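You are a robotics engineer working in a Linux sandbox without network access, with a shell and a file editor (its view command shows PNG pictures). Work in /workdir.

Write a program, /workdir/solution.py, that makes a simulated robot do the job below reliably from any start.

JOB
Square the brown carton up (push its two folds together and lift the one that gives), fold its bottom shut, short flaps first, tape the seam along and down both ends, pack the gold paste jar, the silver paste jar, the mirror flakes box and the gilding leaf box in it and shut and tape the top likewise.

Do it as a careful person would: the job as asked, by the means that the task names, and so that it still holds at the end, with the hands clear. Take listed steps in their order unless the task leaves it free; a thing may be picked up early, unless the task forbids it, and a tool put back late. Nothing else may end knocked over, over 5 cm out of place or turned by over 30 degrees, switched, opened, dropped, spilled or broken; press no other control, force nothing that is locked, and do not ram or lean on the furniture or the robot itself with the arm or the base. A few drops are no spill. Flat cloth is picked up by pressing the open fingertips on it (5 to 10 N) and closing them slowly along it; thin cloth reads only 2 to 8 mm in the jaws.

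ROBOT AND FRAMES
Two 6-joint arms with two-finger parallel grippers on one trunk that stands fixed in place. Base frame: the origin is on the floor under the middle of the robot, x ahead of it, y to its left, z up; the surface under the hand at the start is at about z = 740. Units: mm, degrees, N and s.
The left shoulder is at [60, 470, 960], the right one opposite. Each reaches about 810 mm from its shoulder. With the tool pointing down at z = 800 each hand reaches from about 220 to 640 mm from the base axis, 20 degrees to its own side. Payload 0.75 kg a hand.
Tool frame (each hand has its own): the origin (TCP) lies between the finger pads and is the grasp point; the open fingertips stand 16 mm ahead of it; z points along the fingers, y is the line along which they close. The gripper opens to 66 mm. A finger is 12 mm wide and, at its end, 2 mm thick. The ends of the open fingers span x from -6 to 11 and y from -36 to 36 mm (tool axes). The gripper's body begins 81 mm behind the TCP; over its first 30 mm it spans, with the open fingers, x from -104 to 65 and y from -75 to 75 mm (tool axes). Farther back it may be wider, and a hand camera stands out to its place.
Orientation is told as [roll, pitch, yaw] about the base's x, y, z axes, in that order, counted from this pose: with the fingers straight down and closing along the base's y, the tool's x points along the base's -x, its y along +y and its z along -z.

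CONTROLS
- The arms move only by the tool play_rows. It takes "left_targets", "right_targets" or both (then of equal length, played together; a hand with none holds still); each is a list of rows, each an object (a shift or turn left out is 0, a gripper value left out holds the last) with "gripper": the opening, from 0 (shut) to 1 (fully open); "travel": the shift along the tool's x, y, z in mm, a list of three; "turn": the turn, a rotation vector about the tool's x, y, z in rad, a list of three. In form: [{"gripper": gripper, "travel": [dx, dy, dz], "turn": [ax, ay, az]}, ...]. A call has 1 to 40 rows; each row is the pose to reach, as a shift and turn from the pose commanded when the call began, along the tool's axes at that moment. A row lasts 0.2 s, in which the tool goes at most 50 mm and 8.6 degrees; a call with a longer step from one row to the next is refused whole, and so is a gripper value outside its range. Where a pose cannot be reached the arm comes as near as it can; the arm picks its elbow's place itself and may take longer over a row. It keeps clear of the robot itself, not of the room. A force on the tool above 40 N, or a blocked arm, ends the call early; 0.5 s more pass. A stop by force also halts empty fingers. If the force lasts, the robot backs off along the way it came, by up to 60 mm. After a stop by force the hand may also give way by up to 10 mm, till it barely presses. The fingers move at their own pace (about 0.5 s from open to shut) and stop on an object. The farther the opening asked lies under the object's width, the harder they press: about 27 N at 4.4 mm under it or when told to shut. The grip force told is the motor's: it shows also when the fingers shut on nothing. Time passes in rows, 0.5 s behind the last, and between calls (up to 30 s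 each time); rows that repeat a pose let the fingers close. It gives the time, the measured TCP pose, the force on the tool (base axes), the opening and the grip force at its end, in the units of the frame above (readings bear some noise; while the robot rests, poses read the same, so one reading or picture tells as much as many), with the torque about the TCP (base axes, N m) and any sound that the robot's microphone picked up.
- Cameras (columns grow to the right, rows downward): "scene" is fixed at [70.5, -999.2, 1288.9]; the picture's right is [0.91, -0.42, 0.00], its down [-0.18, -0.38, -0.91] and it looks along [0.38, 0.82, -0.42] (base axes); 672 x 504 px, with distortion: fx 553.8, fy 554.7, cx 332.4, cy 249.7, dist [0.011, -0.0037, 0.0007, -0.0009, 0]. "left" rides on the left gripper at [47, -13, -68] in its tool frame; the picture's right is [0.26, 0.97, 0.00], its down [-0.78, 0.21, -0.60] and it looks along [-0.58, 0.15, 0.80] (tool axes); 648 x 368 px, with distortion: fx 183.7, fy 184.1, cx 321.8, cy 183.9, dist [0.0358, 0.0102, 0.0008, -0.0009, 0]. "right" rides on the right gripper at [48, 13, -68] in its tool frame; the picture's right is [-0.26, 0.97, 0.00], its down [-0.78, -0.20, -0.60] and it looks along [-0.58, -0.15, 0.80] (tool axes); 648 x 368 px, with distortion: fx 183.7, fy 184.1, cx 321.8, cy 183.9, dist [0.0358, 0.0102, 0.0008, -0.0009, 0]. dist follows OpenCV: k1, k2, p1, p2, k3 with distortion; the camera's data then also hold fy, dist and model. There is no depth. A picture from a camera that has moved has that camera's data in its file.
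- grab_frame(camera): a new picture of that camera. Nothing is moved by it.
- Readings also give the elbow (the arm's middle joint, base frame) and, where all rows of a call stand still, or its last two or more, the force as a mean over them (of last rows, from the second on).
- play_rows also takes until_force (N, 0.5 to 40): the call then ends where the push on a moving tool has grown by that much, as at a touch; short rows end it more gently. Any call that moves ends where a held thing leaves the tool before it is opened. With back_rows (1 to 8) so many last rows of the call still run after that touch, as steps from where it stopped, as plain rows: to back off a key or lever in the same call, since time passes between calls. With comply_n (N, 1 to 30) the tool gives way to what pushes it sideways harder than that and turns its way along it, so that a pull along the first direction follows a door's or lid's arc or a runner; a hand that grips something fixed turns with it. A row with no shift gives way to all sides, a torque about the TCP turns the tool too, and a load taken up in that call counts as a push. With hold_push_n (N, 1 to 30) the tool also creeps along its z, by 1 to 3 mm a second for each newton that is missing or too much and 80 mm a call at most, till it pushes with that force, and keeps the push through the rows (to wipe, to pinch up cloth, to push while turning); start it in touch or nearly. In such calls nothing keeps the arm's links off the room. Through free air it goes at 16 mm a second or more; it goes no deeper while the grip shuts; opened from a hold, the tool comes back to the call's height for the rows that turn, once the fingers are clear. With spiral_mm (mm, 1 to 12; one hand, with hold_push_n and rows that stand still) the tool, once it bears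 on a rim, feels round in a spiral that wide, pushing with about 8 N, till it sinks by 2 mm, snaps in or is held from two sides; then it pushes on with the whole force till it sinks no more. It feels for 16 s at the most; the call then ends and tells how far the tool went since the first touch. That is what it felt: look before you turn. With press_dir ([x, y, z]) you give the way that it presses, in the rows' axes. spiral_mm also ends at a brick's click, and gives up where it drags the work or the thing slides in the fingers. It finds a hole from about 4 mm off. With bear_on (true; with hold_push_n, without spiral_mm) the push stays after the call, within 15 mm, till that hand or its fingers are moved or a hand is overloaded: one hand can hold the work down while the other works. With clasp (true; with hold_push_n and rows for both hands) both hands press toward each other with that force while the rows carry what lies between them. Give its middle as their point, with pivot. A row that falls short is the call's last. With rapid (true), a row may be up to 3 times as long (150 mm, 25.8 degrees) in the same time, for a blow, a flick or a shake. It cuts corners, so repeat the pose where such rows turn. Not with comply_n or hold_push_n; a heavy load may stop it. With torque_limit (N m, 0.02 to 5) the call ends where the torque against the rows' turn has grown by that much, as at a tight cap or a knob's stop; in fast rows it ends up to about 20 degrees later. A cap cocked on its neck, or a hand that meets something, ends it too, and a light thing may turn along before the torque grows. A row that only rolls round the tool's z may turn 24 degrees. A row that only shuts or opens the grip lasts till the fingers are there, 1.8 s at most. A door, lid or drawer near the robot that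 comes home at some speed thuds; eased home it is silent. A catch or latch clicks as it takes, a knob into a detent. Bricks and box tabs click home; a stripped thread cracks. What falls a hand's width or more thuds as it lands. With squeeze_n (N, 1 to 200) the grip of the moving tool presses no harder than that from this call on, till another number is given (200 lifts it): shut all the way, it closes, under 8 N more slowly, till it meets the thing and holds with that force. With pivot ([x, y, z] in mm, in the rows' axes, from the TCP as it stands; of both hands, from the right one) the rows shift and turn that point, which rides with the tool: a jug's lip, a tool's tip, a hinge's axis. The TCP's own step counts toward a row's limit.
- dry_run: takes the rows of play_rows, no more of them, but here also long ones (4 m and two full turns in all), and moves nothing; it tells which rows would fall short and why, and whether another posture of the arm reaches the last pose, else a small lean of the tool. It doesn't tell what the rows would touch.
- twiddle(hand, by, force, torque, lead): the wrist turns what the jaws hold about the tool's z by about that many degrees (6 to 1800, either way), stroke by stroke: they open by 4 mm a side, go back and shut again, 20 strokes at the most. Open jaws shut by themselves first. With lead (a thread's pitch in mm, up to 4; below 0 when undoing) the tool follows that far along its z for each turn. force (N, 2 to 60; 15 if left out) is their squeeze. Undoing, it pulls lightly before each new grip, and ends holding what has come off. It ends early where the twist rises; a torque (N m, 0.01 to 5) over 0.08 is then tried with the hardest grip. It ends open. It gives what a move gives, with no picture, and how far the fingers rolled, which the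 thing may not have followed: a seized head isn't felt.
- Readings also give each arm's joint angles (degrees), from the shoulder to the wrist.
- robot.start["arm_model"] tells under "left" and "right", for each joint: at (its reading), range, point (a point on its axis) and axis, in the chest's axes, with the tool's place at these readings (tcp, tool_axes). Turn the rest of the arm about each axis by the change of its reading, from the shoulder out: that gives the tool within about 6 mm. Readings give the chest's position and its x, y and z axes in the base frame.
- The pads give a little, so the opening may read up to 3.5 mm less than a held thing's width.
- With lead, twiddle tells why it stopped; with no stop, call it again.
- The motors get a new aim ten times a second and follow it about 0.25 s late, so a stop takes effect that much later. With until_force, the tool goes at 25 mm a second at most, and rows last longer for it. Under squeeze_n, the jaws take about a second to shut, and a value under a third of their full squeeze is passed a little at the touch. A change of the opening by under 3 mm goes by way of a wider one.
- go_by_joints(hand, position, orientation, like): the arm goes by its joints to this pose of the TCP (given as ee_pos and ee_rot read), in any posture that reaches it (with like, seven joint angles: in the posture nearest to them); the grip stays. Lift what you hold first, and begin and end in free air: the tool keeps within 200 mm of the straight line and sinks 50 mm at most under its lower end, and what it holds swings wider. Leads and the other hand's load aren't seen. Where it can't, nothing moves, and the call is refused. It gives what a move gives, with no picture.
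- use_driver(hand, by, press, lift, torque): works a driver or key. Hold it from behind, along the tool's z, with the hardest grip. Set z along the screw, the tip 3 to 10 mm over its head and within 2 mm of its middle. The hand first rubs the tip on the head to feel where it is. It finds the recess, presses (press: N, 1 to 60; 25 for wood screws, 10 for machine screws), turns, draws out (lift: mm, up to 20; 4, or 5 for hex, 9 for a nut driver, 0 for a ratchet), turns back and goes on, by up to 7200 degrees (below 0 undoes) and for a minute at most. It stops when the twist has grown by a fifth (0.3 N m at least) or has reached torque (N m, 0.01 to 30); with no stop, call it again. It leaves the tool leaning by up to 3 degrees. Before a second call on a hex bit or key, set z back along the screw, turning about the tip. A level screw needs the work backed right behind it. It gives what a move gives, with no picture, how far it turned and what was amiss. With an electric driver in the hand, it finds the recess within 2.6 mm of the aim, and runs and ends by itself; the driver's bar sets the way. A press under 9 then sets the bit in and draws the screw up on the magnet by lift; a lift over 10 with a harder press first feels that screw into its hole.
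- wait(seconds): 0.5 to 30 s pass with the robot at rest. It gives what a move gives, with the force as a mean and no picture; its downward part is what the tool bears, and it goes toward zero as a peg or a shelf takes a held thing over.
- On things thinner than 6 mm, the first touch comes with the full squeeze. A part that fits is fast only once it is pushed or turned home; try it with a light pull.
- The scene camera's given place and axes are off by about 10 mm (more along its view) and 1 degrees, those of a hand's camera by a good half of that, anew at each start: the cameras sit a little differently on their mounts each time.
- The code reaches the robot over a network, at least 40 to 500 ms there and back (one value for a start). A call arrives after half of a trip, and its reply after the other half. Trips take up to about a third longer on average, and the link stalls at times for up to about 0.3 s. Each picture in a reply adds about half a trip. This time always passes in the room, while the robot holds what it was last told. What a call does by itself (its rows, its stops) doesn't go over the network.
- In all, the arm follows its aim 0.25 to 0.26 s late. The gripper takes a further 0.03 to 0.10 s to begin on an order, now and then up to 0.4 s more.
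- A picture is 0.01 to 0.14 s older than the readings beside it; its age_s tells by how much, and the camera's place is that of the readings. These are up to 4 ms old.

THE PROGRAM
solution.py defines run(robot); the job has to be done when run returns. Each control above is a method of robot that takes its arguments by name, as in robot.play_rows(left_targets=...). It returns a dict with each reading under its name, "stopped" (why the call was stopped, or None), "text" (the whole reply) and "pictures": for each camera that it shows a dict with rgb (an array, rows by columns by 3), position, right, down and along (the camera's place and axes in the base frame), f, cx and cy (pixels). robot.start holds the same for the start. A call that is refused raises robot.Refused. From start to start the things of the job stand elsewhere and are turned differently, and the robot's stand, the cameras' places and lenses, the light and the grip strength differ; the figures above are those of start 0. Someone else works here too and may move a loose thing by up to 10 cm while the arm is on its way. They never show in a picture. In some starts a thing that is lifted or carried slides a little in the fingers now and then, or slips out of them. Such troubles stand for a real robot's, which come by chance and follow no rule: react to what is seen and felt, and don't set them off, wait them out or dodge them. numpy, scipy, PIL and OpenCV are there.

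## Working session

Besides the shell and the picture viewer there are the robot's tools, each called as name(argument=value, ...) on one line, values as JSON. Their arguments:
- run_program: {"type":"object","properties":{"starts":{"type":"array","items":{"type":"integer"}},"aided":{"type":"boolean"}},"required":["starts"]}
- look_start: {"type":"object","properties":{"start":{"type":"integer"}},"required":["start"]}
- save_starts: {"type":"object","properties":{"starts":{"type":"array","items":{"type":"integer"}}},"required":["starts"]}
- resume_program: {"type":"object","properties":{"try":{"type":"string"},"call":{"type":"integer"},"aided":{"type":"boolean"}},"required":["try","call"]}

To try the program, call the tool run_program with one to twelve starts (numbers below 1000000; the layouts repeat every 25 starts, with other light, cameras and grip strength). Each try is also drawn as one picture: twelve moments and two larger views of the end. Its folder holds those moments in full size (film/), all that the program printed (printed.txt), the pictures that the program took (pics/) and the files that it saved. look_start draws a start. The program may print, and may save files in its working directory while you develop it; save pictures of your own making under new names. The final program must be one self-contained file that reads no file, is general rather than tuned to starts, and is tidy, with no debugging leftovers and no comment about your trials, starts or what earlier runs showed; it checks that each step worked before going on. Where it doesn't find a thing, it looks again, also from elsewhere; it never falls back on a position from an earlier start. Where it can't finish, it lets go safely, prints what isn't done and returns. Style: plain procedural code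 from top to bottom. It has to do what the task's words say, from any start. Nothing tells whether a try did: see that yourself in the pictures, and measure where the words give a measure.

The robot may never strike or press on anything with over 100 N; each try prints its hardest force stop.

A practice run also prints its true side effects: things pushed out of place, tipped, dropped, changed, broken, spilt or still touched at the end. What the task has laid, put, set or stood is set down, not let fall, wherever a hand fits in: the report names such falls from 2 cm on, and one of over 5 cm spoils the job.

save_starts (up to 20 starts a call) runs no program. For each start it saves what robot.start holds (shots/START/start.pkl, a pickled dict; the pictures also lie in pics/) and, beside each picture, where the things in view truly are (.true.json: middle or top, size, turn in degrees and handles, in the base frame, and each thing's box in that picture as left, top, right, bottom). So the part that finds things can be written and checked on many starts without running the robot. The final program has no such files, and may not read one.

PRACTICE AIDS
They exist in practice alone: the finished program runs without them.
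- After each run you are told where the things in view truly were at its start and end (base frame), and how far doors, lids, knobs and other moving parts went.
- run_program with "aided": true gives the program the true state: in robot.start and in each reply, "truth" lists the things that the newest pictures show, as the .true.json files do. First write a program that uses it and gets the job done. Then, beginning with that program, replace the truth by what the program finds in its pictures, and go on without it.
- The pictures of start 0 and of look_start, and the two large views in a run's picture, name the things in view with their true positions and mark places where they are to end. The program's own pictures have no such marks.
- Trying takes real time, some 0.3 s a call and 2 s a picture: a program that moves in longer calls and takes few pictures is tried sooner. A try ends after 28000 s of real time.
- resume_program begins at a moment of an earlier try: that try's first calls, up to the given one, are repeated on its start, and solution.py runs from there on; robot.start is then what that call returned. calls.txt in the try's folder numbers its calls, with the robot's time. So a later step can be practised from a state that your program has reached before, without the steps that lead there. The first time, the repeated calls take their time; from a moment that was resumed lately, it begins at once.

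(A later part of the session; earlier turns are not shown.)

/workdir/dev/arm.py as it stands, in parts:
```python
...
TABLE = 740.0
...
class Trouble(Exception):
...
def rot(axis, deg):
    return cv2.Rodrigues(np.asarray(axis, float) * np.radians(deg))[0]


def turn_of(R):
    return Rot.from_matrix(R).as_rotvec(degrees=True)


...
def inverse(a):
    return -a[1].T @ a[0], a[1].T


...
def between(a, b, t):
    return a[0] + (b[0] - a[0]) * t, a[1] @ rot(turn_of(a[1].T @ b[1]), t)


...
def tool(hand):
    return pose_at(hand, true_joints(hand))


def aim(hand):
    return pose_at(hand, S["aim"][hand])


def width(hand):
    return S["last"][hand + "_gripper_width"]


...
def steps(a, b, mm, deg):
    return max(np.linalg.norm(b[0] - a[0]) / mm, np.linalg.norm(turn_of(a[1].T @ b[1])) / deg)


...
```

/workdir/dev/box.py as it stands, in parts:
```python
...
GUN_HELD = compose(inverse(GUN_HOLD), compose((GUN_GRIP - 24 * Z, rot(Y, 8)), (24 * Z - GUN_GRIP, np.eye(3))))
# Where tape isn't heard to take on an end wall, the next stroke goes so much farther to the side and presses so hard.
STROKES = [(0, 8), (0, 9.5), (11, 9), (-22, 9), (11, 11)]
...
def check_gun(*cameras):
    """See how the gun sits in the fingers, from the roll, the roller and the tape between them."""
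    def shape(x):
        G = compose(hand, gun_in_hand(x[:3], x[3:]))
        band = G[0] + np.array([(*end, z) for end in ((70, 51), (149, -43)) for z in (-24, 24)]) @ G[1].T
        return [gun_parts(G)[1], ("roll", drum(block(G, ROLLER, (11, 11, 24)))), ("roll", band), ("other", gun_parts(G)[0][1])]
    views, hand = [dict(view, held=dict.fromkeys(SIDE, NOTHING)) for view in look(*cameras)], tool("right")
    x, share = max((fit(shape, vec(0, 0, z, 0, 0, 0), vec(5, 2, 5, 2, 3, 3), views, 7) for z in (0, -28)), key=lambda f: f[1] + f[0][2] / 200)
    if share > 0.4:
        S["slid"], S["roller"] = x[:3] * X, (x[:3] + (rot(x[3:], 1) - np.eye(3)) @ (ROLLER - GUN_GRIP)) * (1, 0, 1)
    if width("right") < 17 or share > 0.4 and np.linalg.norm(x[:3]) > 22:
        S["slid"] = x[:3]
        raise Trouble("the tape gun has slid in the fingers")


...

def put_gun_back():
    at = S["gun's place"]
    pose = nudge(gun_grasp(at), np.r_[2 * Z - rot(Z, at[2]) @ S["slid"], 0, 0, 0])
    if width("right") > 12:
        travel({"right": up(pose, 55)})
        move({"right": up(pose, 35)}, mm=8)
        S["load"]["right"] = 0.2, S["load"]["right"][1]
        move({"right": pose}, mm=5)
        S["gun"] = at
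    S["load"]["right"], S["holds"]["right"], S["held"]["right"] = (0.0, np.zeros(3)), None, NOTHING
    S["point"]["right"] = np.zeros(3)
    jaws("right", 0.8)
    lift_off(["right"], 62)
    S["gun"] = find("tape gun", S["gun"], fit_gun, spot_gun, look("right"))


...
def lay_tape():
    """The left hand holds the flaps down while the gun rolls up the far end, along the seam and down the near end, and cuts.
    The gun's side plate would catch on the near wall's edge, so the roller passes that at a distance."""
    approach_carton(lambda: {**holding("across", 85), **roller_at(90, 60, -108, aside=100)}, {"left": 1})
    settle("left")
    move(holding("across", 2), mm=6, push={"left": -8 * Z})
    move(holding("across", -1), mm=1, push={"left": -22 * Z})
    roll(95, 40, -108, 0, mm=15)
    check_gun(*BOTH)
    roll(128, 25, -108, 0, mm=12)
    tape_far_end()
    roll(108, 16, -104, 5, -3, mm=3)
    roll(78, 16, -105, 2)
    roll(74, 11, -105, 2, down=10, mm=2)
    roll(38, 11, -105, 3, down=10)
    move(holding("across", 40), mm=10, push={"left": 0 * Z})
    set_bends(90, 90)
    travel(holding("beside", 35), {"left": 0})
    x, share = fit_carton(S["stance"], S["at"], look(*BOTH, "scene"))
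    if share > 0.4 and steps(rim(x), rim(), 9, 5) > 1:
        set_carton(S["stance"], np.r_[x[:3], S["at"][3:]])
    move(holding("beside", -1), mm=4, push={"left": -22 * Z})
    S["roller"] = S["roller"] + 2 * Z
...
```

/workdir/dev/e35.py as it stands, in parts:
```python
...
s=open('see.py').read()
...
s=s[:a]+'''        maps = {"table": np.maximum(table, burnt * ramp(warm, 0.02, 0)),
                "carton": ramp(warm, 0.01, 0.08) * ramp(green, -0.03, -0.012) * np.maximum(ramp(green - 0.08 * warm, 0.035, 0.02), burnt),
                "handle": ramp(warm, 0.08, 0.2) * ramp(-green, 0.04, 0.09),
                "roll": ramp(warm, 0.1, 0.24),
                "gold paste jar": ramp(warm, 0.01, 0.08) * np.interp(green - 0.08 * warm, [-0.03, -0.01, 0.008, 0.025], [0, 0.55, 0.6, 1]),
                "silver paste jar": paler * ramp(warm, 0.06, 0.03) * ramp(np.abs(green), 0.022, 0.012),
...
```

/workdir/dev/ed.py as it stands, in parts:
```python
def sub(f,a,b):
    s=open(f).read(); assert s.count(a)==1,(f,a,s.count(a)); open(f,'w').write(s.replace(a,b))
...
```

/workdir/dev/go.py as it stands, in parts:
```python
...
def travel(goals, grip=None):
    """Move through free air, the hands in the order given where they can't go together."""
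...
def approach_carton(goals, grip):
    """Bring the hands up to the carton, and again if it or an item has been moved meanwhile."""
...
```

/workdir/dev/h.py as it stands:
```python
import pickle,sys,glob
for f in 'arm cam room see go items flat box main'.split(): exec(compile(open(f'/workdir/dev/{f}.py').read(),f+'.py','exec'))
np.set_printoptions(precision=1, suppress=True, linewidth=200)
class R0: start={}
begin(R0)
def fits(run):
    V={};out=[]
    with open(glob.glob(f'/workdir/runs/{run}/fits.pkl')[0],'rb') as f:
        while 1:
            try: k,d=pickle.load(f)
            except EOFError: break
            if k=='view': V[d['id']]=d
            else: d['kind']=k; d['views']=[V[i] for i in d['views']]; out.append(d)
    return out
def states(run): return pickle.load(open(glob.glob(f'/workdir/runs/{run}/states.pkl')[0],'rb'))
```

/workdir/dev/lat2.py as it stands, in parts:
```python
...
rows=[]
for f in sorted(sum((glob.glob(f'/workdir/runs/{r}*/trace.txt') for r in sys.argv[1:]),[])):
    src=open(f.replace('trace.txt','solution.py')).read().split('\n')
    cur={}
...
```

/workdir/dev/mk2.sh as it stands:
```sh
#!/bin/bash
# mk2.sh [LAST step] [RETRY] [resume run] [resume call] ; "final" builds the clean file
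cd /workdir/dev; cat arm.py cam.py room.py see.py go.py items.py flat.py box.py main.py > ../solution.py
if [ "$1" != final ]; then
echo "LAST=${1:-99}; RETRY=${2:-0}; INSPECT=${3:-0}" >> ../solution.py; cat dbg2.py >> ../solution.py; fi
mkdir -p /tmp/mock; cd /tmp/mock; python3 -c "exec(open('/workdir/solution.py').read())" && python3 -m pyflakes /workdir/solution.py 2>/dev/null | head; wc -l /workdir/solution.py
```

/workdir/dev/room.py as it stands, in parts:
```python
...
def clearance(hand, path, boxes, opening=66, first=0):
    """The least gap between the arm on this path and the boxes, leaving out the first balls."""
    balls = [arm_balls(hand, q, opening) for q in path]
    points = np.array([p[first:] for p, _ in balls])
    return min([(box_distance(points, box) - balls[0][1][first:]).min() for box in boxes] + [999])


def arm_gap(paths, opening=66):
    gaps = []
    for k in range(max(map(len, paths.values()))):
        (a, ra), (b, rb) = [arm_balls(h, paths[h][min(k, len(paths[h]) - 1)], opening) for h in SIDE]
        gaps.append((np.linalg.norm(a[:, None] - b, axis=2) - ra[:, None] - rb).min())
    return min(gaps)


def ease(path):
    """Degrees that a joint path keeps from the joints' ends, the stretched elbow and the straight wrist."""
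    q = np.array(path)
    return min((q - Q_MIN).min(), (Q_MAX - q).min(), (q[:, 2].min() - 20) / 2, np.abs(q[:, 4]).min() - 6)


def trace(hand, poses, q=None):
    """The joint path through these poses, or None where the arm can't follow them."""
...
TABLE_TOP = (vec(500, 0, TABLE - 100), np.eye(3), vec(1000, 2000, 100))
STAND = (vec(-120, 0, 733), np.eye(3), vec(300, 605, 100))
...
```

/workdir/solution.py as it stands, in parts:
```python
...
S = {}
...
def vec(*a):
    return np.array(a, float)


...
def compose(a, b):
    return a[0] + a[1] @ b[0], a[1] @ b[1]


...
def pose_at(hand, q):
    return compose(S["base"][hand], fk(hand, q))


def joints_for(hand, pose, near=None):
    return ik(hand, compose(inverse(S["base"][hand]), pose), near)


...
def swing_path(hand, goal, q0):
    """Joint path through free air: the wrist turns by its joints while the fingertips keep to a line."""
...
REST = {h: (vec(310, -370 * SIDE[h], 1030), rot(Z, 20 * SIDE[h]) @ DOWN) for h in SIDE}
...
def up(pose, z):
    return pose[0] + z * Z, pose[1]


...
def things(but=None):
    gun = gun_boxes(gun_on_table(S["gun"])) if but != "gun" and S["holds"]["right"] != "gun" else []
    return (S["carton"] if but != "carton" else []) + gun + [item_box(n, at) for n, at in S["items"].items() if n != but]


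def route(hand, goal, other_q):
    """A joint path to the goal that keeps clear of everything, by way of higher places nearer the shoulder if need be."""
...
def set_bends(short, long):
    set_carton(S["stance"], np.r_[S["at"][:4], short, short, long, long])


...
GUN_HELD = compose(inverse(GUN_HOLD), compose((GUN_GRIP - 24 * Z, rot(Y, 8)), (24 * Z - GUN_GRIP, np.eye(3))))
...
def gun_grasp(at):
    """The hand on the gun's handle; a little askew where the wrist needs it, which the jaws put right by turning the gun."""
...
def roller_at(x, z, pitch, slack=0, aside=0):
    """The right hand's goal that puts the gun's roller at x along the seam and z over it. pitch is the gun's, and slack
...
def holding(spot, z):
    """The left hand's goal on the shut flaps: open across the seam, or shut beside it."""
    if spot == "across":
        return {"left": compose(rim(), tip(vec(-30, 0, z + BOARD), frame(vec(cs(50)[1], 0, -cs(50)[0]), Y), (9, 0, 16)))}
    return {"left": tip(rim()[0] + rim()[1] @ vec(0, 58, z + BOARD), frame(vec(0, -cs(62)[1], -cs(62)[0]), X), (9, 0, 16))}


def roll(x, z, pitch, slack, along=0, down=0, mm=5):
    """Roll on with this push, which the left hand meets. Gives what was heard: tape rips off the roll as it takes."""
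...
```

View /workdir/v/a.png

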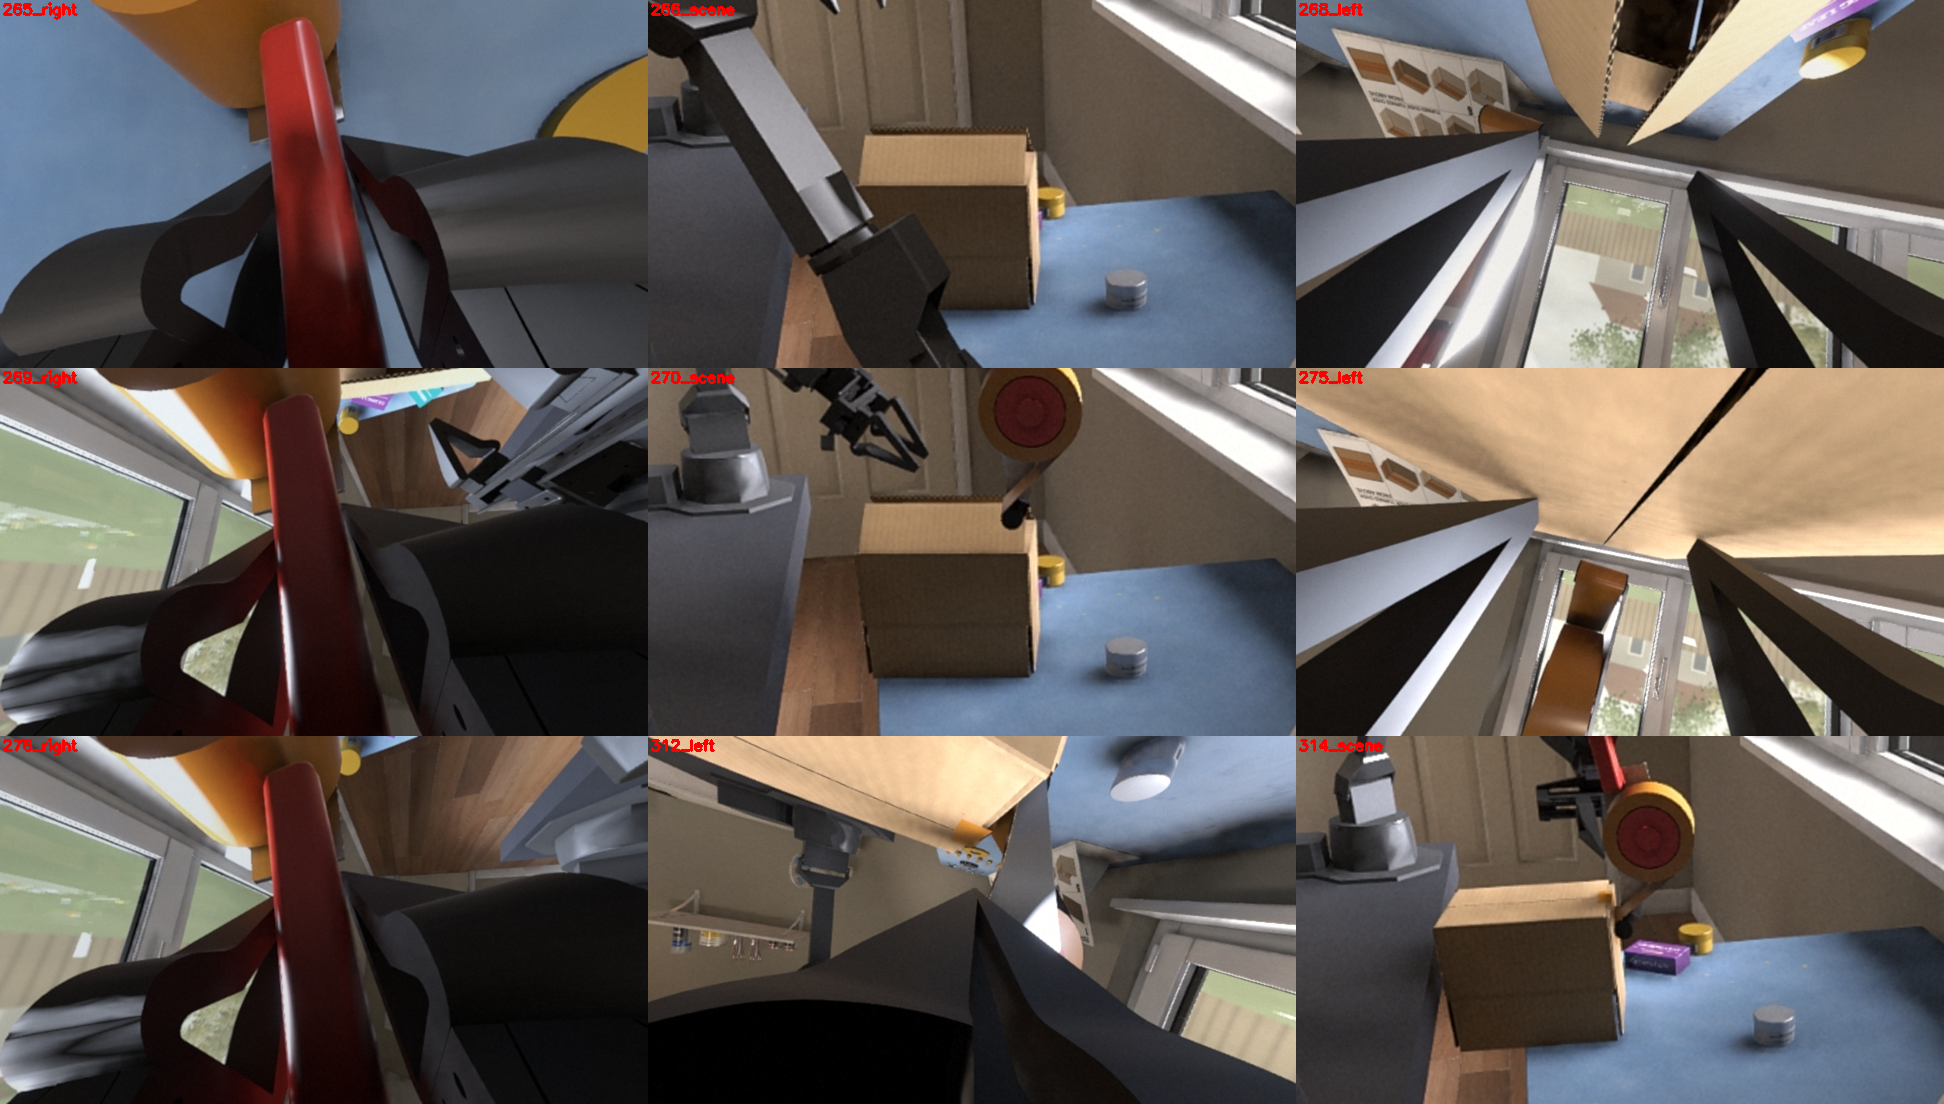

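```bash
cd /workdir/dev; python3 - <<'E'
import re,glob,numpy as np
Z=[]
for f in sorted(glob.glob('/workdir/runs/05[89]*/trace.txt')+glob.glob('/workdir/runs/06[0-6]*/trace.txt')):
    src=open(f.replace('trace.txt','solution.py')).read().split('\n')
    for l in open(f):
        m=re.match(r'#(\d+) \d+s tape>lay_tape:(\d+) L.*R\[.*?\]e\[(.*?)\]',l)
        if m and 'roll(74' in src[int(m[2])-1]: Z.append(int(m[3].split()[2]))
print(sorted(Z))
E
cat > t1.py <<'E'
exec(open('h.py').read())
def low(path):
    out=[]
    for q in path:
        P=pose_at('right',q); G=compose(P,GUN_HELD); out.append((G[1][2,2],G[0][2]-769))
    out=np.array(out); return len(path),round(out[out[:,0]>.85,1].max())
for d in sorted(glob.glob('/workdir/runs/064*')+glob.glob('/workdir/runs/062*')):
  for n,(k,st) in states(d.split('/')[-1]).items():
    if k not in (4,12): continue
    S.update(st)
    S["holds"]["right"], S["slid"], S["roller"] = "gun", np.zeros(3), vec(0,0,0)
    p, R = GUN_HELD
    S["held"]["right"] = np.array([np.r_[p + R @ vec(x, y, 0), r] for x, y, r in ((-135, -17, 22), (36, 8, 58), (125, -40, 36))])
    S["grip"]["right"]=0; g=gun_grasp(S['gun']); s=d[-3:]+f' {k}'
    def gaps(path,oq): return [round(clearance('right',path,b,0)) for b in (things(),[TABLE_TOP],[STAND])],round(arm_gap({'right':path,'left':[oq]},0))
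    for z in 50,100:
        S['aim']['right']=joints_for('right',up(g,z)); oq=joints_for('left',holding('across',85)['left']); goal=roller_at(90,60,-108,aside=100)['right']
        s+=f" out{z}{low(route('right',goal,oq))}{gaps(swing_path('right',goal,S['aim']['right']),oq)}"
    set_bends(90,90)
    for z in 55,100:
        S['aim']['right']=joints_for('right',roller_at(-140,60,-100)['right']); oq=joints_for('left',REST['left'])
        s+=f" back{z}{low(route('right',up(g,z),oq))}{gaps(swing_path('right',up(g,z),S['aim']['right']),oq)}"
    print(s.replace(', ',','))
E
python3 t1.py | awk 'NR%3==1'; grep -n -A22 '^def clearance' room.py
```

```text
[-4, -3, -3, -2, -1, 0, 0, 0, 0, 0, 0, 0, 0, 0, 0, 0, 0, 0, 1, 1, 1, 1, 1, 1, 1, 1, 1, 2, 2, 2, 2, 2, 2, 2, 2, 2, 2, 2, 2, 2, 2, 2, 2, 2, 2, 2, 2, 2, 2, 3, 3, 3, 3, 3, 3, 3, 3, 3, 3, 4, 4, 4, 4, 4, 4, 4, 4, 4, 5, 5, 5, 5, 5, 5, 5, 6, 6, 6, 6, 6, 6, 7, 7, 7]
176 4 out50(39,414)([-13,37,86],104) out100(35,414)([9,78,92],104) back55(34,416)([-24,13,30],266) back100(31,416)([-15,58,49],268)
179 12 out50(14,90)([38,25,108],104) out100(16,124)([43,69,115],104) back55(27,347)([-13,13,62],287) back100(25,347)([1,58,65],287)
200 4 out50(24,206)([43,33,45],104) out100(21,242)([43,86,67],104) back55(22,200)([14,13,20],283) back100(19,231)([18,58,42],284)
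214 12 out50(15,92)([30,27,76],104) out100(16,127)([40,71,88],104) back55(31,347)([-3,13,37],291) back100(28,347)([7,58,55],294)
217 12 out50(40,345)([0,30,130],104) out100(18,135)([19,71,130],104) back55(34,347)([3,13,48],281) back100(31,347)([10,58,58],283)
221 4 out50(24,213)([45,32,27],104) out100(21,240)([45,86,53],104) back55(22,195)([14,13,4],273) back100(19,229)([17,58,32],273)
224 12 out50(37,345)([5,24,164],104) out100(19,131)([22,69,168],104) back55(31,347)([-4,13,50],287) back100(29,347)([7,58,56],288)
205 4 out50(44,414)([-28,36,70],82) out100(39,414)([-10,82,89],100) back55(38,416)([-21,13,28],260) back100(34,416)([-4,58,48],263)
210 12 out50(38,345)([-5,32,110],89) out100(34,345)([14,72,109],101) back55(33,347)([2,13,40],285) back100(29,347)([9,58,54],286)
212 4 out50(38,414)([-31,36,126],104) out100(34,414)([-9,78,132],104) back55(34,416)([-26,13,80],258) back100(30,416)([-12,58,92],260)
215 12 out50(23,173)([42,28,33],104) out100(19,192)([42,78,57],104) back55(20,155)([24,13,14],292) back100(16,188)([26,58,38],295)
219 4 out50(47,414)([-36,36,66],14) out100(41,414)([-25,86,88],31) back55(42,416)([-31,13,24],253) back100(37,416)([-7,58,45],260)
220 12 out50(13,80)([30,28,100],104) out100(16,126)([39,70,104],104) back55(29,347)([-8,13,52],294) back100(27,347)([4,58,62],297)
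223 12 out50(16,81)([42,21,150],104) out100(16,121)([43,67,166],104) back55(26,347)([-15,13,74],282) back100(25,347)([-2,58,76],283)
26:def clearance(hand, path, boxes, opening=66, first=0):
27-    """The least gap between the arm on this path and the boxes, leaving out the first balls."""
28-    balls = [arm_balls(hand, q, opening) for q in path]
29-    points = np.array([p[first:] for p, _ in balls])
30-    return min([(box_distance(points, box) - balls[0][1][first:]).min() for box in boxes] + [999])
31-
32-
33-def arm_gap(paths, opening=66):
34-    gaps = []
35-    for k in range(max(map(len, paths.values()))):
36-        (a, ra), (b, rb) = [arm_balls(h, paths[h][min(k, len(paths[h]) - 1)], opening) for h in SIDE]
37-        gaps.append((np.linalg.norm(a[:, None] - b, axis=2) - ra[:, None] - rb).min())
38-    return min(gaps)
39-
40-
41-def ease(path):
42-    """Degrees that a joint path keeps from the joints' ends, the stretched elbow and the straight wrist."""
43-    q = np.array(path)
44-    return min((q - Q_MIN).min(), (Q_MAX - q).min(), (q[:, 2].min() - 20) / 2, np.abs(q[:, 4]).min() - 6)
45-
46-
47-def trace(hand, poses, q=None):
48-    """The joint path through these poses, or None where the arm can't follow them."""
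```

```bash
cd /workdir/dev; cat > t2.py <<'E'
exec(open('h.py').read())
def low(path):
    out=[]
    for q in path:
        P=pose_at('right',q); G=compose(P,GUN_HELD); out.append((G[1][2,2],G[0][2]-769))
    out=np.array(out); return len(path),round(out[out[:,0]>.85,1].max())
def line(goal):
    a=aim('right'); n=int(steps(a,goal,40,7))+1
    return trace('right',[between(a,goal,(k+1)/n) for k in range(n)],S['aim']['right'])
for d in sorted(glob.glob('/workdir/runs/064*')+glob.glob('/workdir/runs/062*')):
  for n,(k,st) in states(d.split('/')[-1]).items():
    if k not in (4,12): continue
    S.update(st)
    S["holds"]["right"], S["slid"], S["roller"] = "gun", np.zeros(3), vec(0,0,0)
    p, R = GUN_HELD
    S["held"]["right"] = np.array([np.r_[p + R @ vec(x, y, 0), r] for x, y, r in ((-135, -17, 22), (36, 8, 58), (125, -40, 36))])
    S["grip"]["right"]=0; g=gun_grasp(S['gun']); s=d[-3:]+f' {k}'
    def gaps(path,oq): return (low(path),[round(clearance('right',path,b,0)) for b in (things(),[TABLE_TOP],[STAND])],round(arm_gap({'right':path,'left':[oq]},0)),round(ease(path))) if path else None
    S['aim']['right']=joints_for('right',up(g,50)); oq=joints_for('left',holding('across',85)['left']); goal=roller_at(90,60,-108,aside=100)['right']
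    s+=f" out{gaps(line(goal),oq)}"
    set_bends(90,90); oq=joints_for('left',REST['left'])
    for start in roller_at(-140,60,-100),roller_at(0,60,-108,aside=120):
        S['aim']['right']=joints_for('right',start['right'])
        s+=f" back{gaps(line(up(g,60)),oq)}"
    print(s.replace(', ',','))
E
python3 t2.py | awk 'NR%3==1'
```

```text
176 4 outNone backNone backNone
179 12 outNone backNone backNone
200 4 outNone backNone backNone
214 12 outNone backNone backNone
217 12 outNone backNone backNone
221 4 outNone backNone backNone
224 12 outNone backNone backNone
205 4 outNone backNone backNone
210 12 outNone backNone backNone
212 4 outNone backNone backNone
215 12 outNone backNone backNone
219 4 outNone backNone backNone
220 12 outNone backNone backNone
223 12 outNone backNone backNone
```

```bash
cd /workdir/dev; python3 - <<'E'
s=open('t2.py').read()
a=s.index("    S['aim']['right']=joints_for('right',up(g,50))")
s=s[:a]+'''    def via(*stops):
        path=[S['aim']['right']]
        for stop in stops: path+=swing_path('right',stop,path[-1])
        return path[1:]
    S['aim']['right']=joints_for('right',up(g,50)); oq=joints_for('left',holding('across',85)['left']); goal=roller_at(90,60,-108,aside=100)['right']
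    for aside,z in (230,30),(300,10):
        mid=roller_at(60,z,-108,aside=aside)['right']
        s+=f" out{gaps(via(mid,goal),oq)}"
    set_bends(90,90); oq=joints_for('left',REST['left'])
    S['aim']['right']=joints_for('right',roller_at(-140,60,-100)['right'])
    for aside,z in (230,30),(300,10):
        mid=roller_at(60,z+30,-108,aside=aside)['right']
        s+=f" back{gaps(via(mid,up(g,60)),oq)}"
    print(s.replace(', ',','))
'''
open('t2.py','w').write(s)
E
python3 t2.py | awk 'NR%3==1'
```

```text
176 4 out((17,91),[33,35,73],104,26) out((21,103),[44,31,61],104,26) back((21,121),[33,18,31],282,23) back((25,117),[43,18,31],285,23)
179 12 out((20,80),[43,21,93],104,30) out((25,87),[43,21,86],104,30) back((24,94),[45,18,65],286,30) back((28,92),[42,18,65],291,30)
200 4 out((30,214),[43,31,37],104,17) out((33,217),[43,31,35],104,18) back((32,228),[47,18,21],286,12) back((36,236),[45,18,21],290,12)
214 12 out((20,87),[43,25,64],104,23) out((24,87),[43,25,59],104,24) back((24,101),[45,18,38],295,22) back((29,100),[41,18,38],296,22)
217 12 out((21,94),[43,28,115],104,16) out((25,106),[43,27,109],104,17) back((25,109),[44,18,86],289,14) back((30,118),[41,18,86],294,14)
221 4 out((30,215),[45,30,20],104,18) out((33,217),[45,30,19],104,18) back((32,232),[47,18,5],279,12) back((35,235),[45,18,5],283,12)
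224 12 out((24,94),[43,23,153],104,22) out((28,92),[43,22,148],104,22) back((28,108),[44,18,87],293,21) back((32,105),[41,18,86],297,21)
205 4 out((18,122),[10,39,65],104,20) out((20,128),[45,41,61],104,21) back((21,138),[21,18,29],283,17) back((23,143),[46,18,29],286,17)
210 12 out((18,93),[29,28,92],104,21) out((23,91),[41,27,84],104,22) back((23,105),[37,18,63],288,20) back((27,105),[44,18,63],293,20)
212 4 out((18,114),[16,35,114],104,21) out((22,112),[45,34,106],104,21) back((21,128),[18,18,81],279,19) back((25,125),[46,18,81],283,19)
215 12 out((29,175),[42,25,26],104,20) out((32,173),[42,25,25],104,20) back((32,192),[45,18,15],290,16) back((35,192),[41,18,15],296,16)
219 4 out((20,119),[-7,37,59],43,20) out((20,133),[19,43,61],74,20) back((22,140),[16,18,25],283,15) back((23,120),[37,18,25],286,15)
220 12 out((20,82),[43,23,81],104,27) out((25,90),[43,22,74],104,27) back((24,96),[45,18,53],296,26) back((29,105),[41,18,53],301,26)
223 12 out((21,77),[43,20,141],104,37) out((26,88),[43,20,127],104,37) back((25,91),[46,18,92],283,34) back((29,104),[43,18,92],288,34)
```

```bash
cd /workdir/dev; mkdir -p bak65; cp arm.py cam.py room.py see.py go.py items.py flat.py box.py main.py bak65/; grep -l 'def put_gun_back' *.py; python3 - <<'E'
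exec(open('ed.py').read())
f='box.py' if 'def put_gun_back' in open('box.py').read() else 'main.py'
sub(f,'''# Where tape isn't heard''','''GUN_READY = compose((vec(330, -330, 1020), rot(Z, -19) @ rot(Y, 72) @ rot(X, 90)), inverse(GUN_HELD))
# Where tape isn't heard''')
sub(f,'''    """See how the gun sits in the fingers, from the roll, the roller and the tape between them."""''',
'''    """See how the gun sits in the fingers, from the roll, the roller and the tape between them. Its sag partly rights
    itself once the roller presses on the carton."""''')
sub(f,"* (1, 0, 1)\n","* (1, 0, 0.72)\n")
sub(f,'''    if width("right") > 12:
        travel({"right": up(pose, 55)})
''','''    if width("right") > 12:
        if aim("right")[0][2] > TABLE + 220:
            travel({"right": GUN_READY})
        travel({"right": up(pose, 62)})
''')
sub(f,'''    approach_carton(lambda: {**holding("across", 85)''','''    travel({"right": GUN_READY})
    approach_carton(lambda: {**holding("across", 85)''')
sub(f,'''    roll(108, 16, -104, 5, -3, mm=3)
    roll(78, 16, -105, 2)
    roll(74, 11, -105, 2, down=10, mm=2)
''','''    roll(109, 23, -104, 5, -3, mm=3)
    roll(79, 23, -105, 2)
    roll(75, 11, -105, 2, down=10, mm=2)
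    if tool("right")[0][2] < aim("right")[0][2] - 9:
        raise Trouble("the roller slid off the carton's edge")
''')
E
cat > t3.py <<'E'
exec(open('t1.py').read().split('for d in')[0])
print(GUN_READY[0],joints_for('right',GUN_READY))
for d in sorted(glob.glob('/workdir/runs/064*')+glob.glob('/workdir/runs/062*')+glob.glob('/workdir/runs/061*')):
  for n,(k,st) in states(d.split('/')[-1]).items():
    if k not in (4,12): continue
    S.update(st)
    S["holds"]["right"], S["slid"], S["roller"] = "gun", np.zeros(3), vec(0,0,0)
    p, R = GUN_HELD
    S["held"]["right"] = np.array([np.r_[p + R @ vec(x, y, 0), r] for x, y, r in ((-135, -17, 22), (36, 8, 58), (125, -40, 36))])
    S["grip"]["right"]=0; g=gun_grasp(S['gun']); s=d[-3:]+f' {k}'
    def leg(a,b,oq):
        S['aim']['right']=joints_for('right',a); path=route('right',b,oq); G=[compose(pose_at('right',q),GUN_HELD) for q in path]
        return f" {len(path)}r flat{max([round(x[0][2]-769) for x in G if x[1][2,2]>.85],default=0)} gap{round(clearance('right',path,things()+[TABLE_TOP,STAND],0))}/{round(arm_gap({'right':path,'left':[oq]},0))} e{round(ease(path))} |"
    s+=leg(up(g,50),GUN_READY,S['aim']['left'])+leg(GUN_READY,roller_at(90,60,-108,aside=100)['right'],joints_for('left',holding('across',85)['left']))
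    set_bends(90,90); oq=joints_for('left',REST['left'])
    s+=leg(roller_at(-140,60,-100)['right'],GUN_READY,oq)+leg(GUN_READY,up(g,62),oq)
    print(s)
print(turn_of(GUN_READY[1].T@roller_at(60,25,-108,aside=300)['right'][1]))
E
python3 t3.py | awk 'NR%4==1 || /^\[/'
```

```text
box.py
final_065.py
[ 299.3 -302.9 1081.4] [ 19.2 -38.2 130.5  30.6  51.1 -70.5]
178 12 17r flat97 gap28/341 e26 | 5r flat0 gap39/104 e37 | 8r flat0 gap47/307 e36 | 18r flat115 gap20/551 e25 |
183 12 16r flat97 gap29/343 e26 | 5r flat0 gap42/104 e38 | 9r flat0 gap46/300 e36 | 17r flat103 gap20/577 e24 |
187 12 16r flat104 gap32/318 e20 | 5r flat0 gap42/104 e37 | 8r flat0 gap46/307 e37 | 17r flat109 gap20/515 e18 |
197 4 52r flat318 gap36/335 e10 | 7r flat0 gap43/104 e29 | 9r flat0 gap35/286 e28 | 15r flat140 gap16/458 e7 |
t51 4 14r flat100 gap31/355 e25 | 7r flat0 gap44/104 e30 | 9r flat0 gap35/270 e27 | 15r flat105 gap20/515 e23 |
179 4 16r flat88 gap24/348 e32 | 8r flat0 gap45/104 e28 | 9r flat0 gap36/283 e27 | 16r flat97 gap20/573 e31 |
200 4 27r flat191 gap29/346 e17 | 7r flat0 gap43/104 e30 | 9r flat0 gap35/287 e28 | 26r flat196 gap20/572 e13 |
215 4 25r flat182 gap17/353 e20 | 7r flat0 gap44/104 e29 | 9r flat0 gap36/276 e27 | 25r flat187 gap7/571 e15 |
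218 12 18r flat113 gap29/348 e24 | 5r flat0 gap43/104 e37 | 8r flat0 gap47/302 e36 | 18r flat120 gap20/561 e23 |
224 12 18r flat114 gap29/335 e22 | 6r flat0 gap43/104 e35 | 8r flat0 gap47/305 e37 | 18r flat121 gap20/527 e21 |
205 12 15r flat118 gap38/282 e18 | 5r flat0 gap43/104 e37 | 8r flat0 gap46/306 e37 | 14r flat129 gap20/482 e14 |
211 12 18r flat131 gap35/199 e18 | 5r flat0 gap42/104 e37 | 8r flat0 gap47/303 e36 | 17r flat124 gap20/401 e13 |
215 12 25r flat179 gap25/350 e20 | 6r flat0 gap42/104 e37 | 8r flat0 gap47/302 e36 | 24r flat181 gap15/571 e15 |
219 12 15r flat117 gap37/229 e19 | 5r flat0 gap42/104 e37 | 9r flat0 gap46/297 e35 | 14r flat129 gap20/428 e14 |
223 4 17r flat93 gap25/351 e40 | 8r flat0 gap45/104 e29 | 9r flat0 gap36/277 e27 | 18r flat113 gap20/580 e37 |
[-2.7 -1.3 -2.9]
```

```bash
cd /workdir/dev; sed -i 's/GUN_READY = compose((vec(330, -330, 1020)/GUN_READY = compose((vec(365, -335, 1020)/' box.py; python3 t3.py > /tmp/t3.txt; head -1 /tmp/t3.txt; grep -o 'gap-\?[0-9]*' /tmp/t3.txt | sed s/gap// | sort -n | head -8 | tr '\n' ' '; grep -o 'flat[0-9]*' /tmp/t3.txt | sed s/flat// | sort -n | tail -12 | tr '\n' ' '; grep -o ' e-\?[0-9]*' /tmp/t3.txt | sed 's/ e//' | sort -n | head -5 | tr '\n' ' '; ./mk2.sh 99 1 1
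```

```text
[ 334.3 -307.9 1081.4] [ 14.4 -31.4 126.5  34.7  51.4 -77.6]
6 7 7 10 13 15 15 17 189 189 189 189 189 189 190 318 318 318 318 318 6 6 7 7 10 2165 /workdir/solution.py
```

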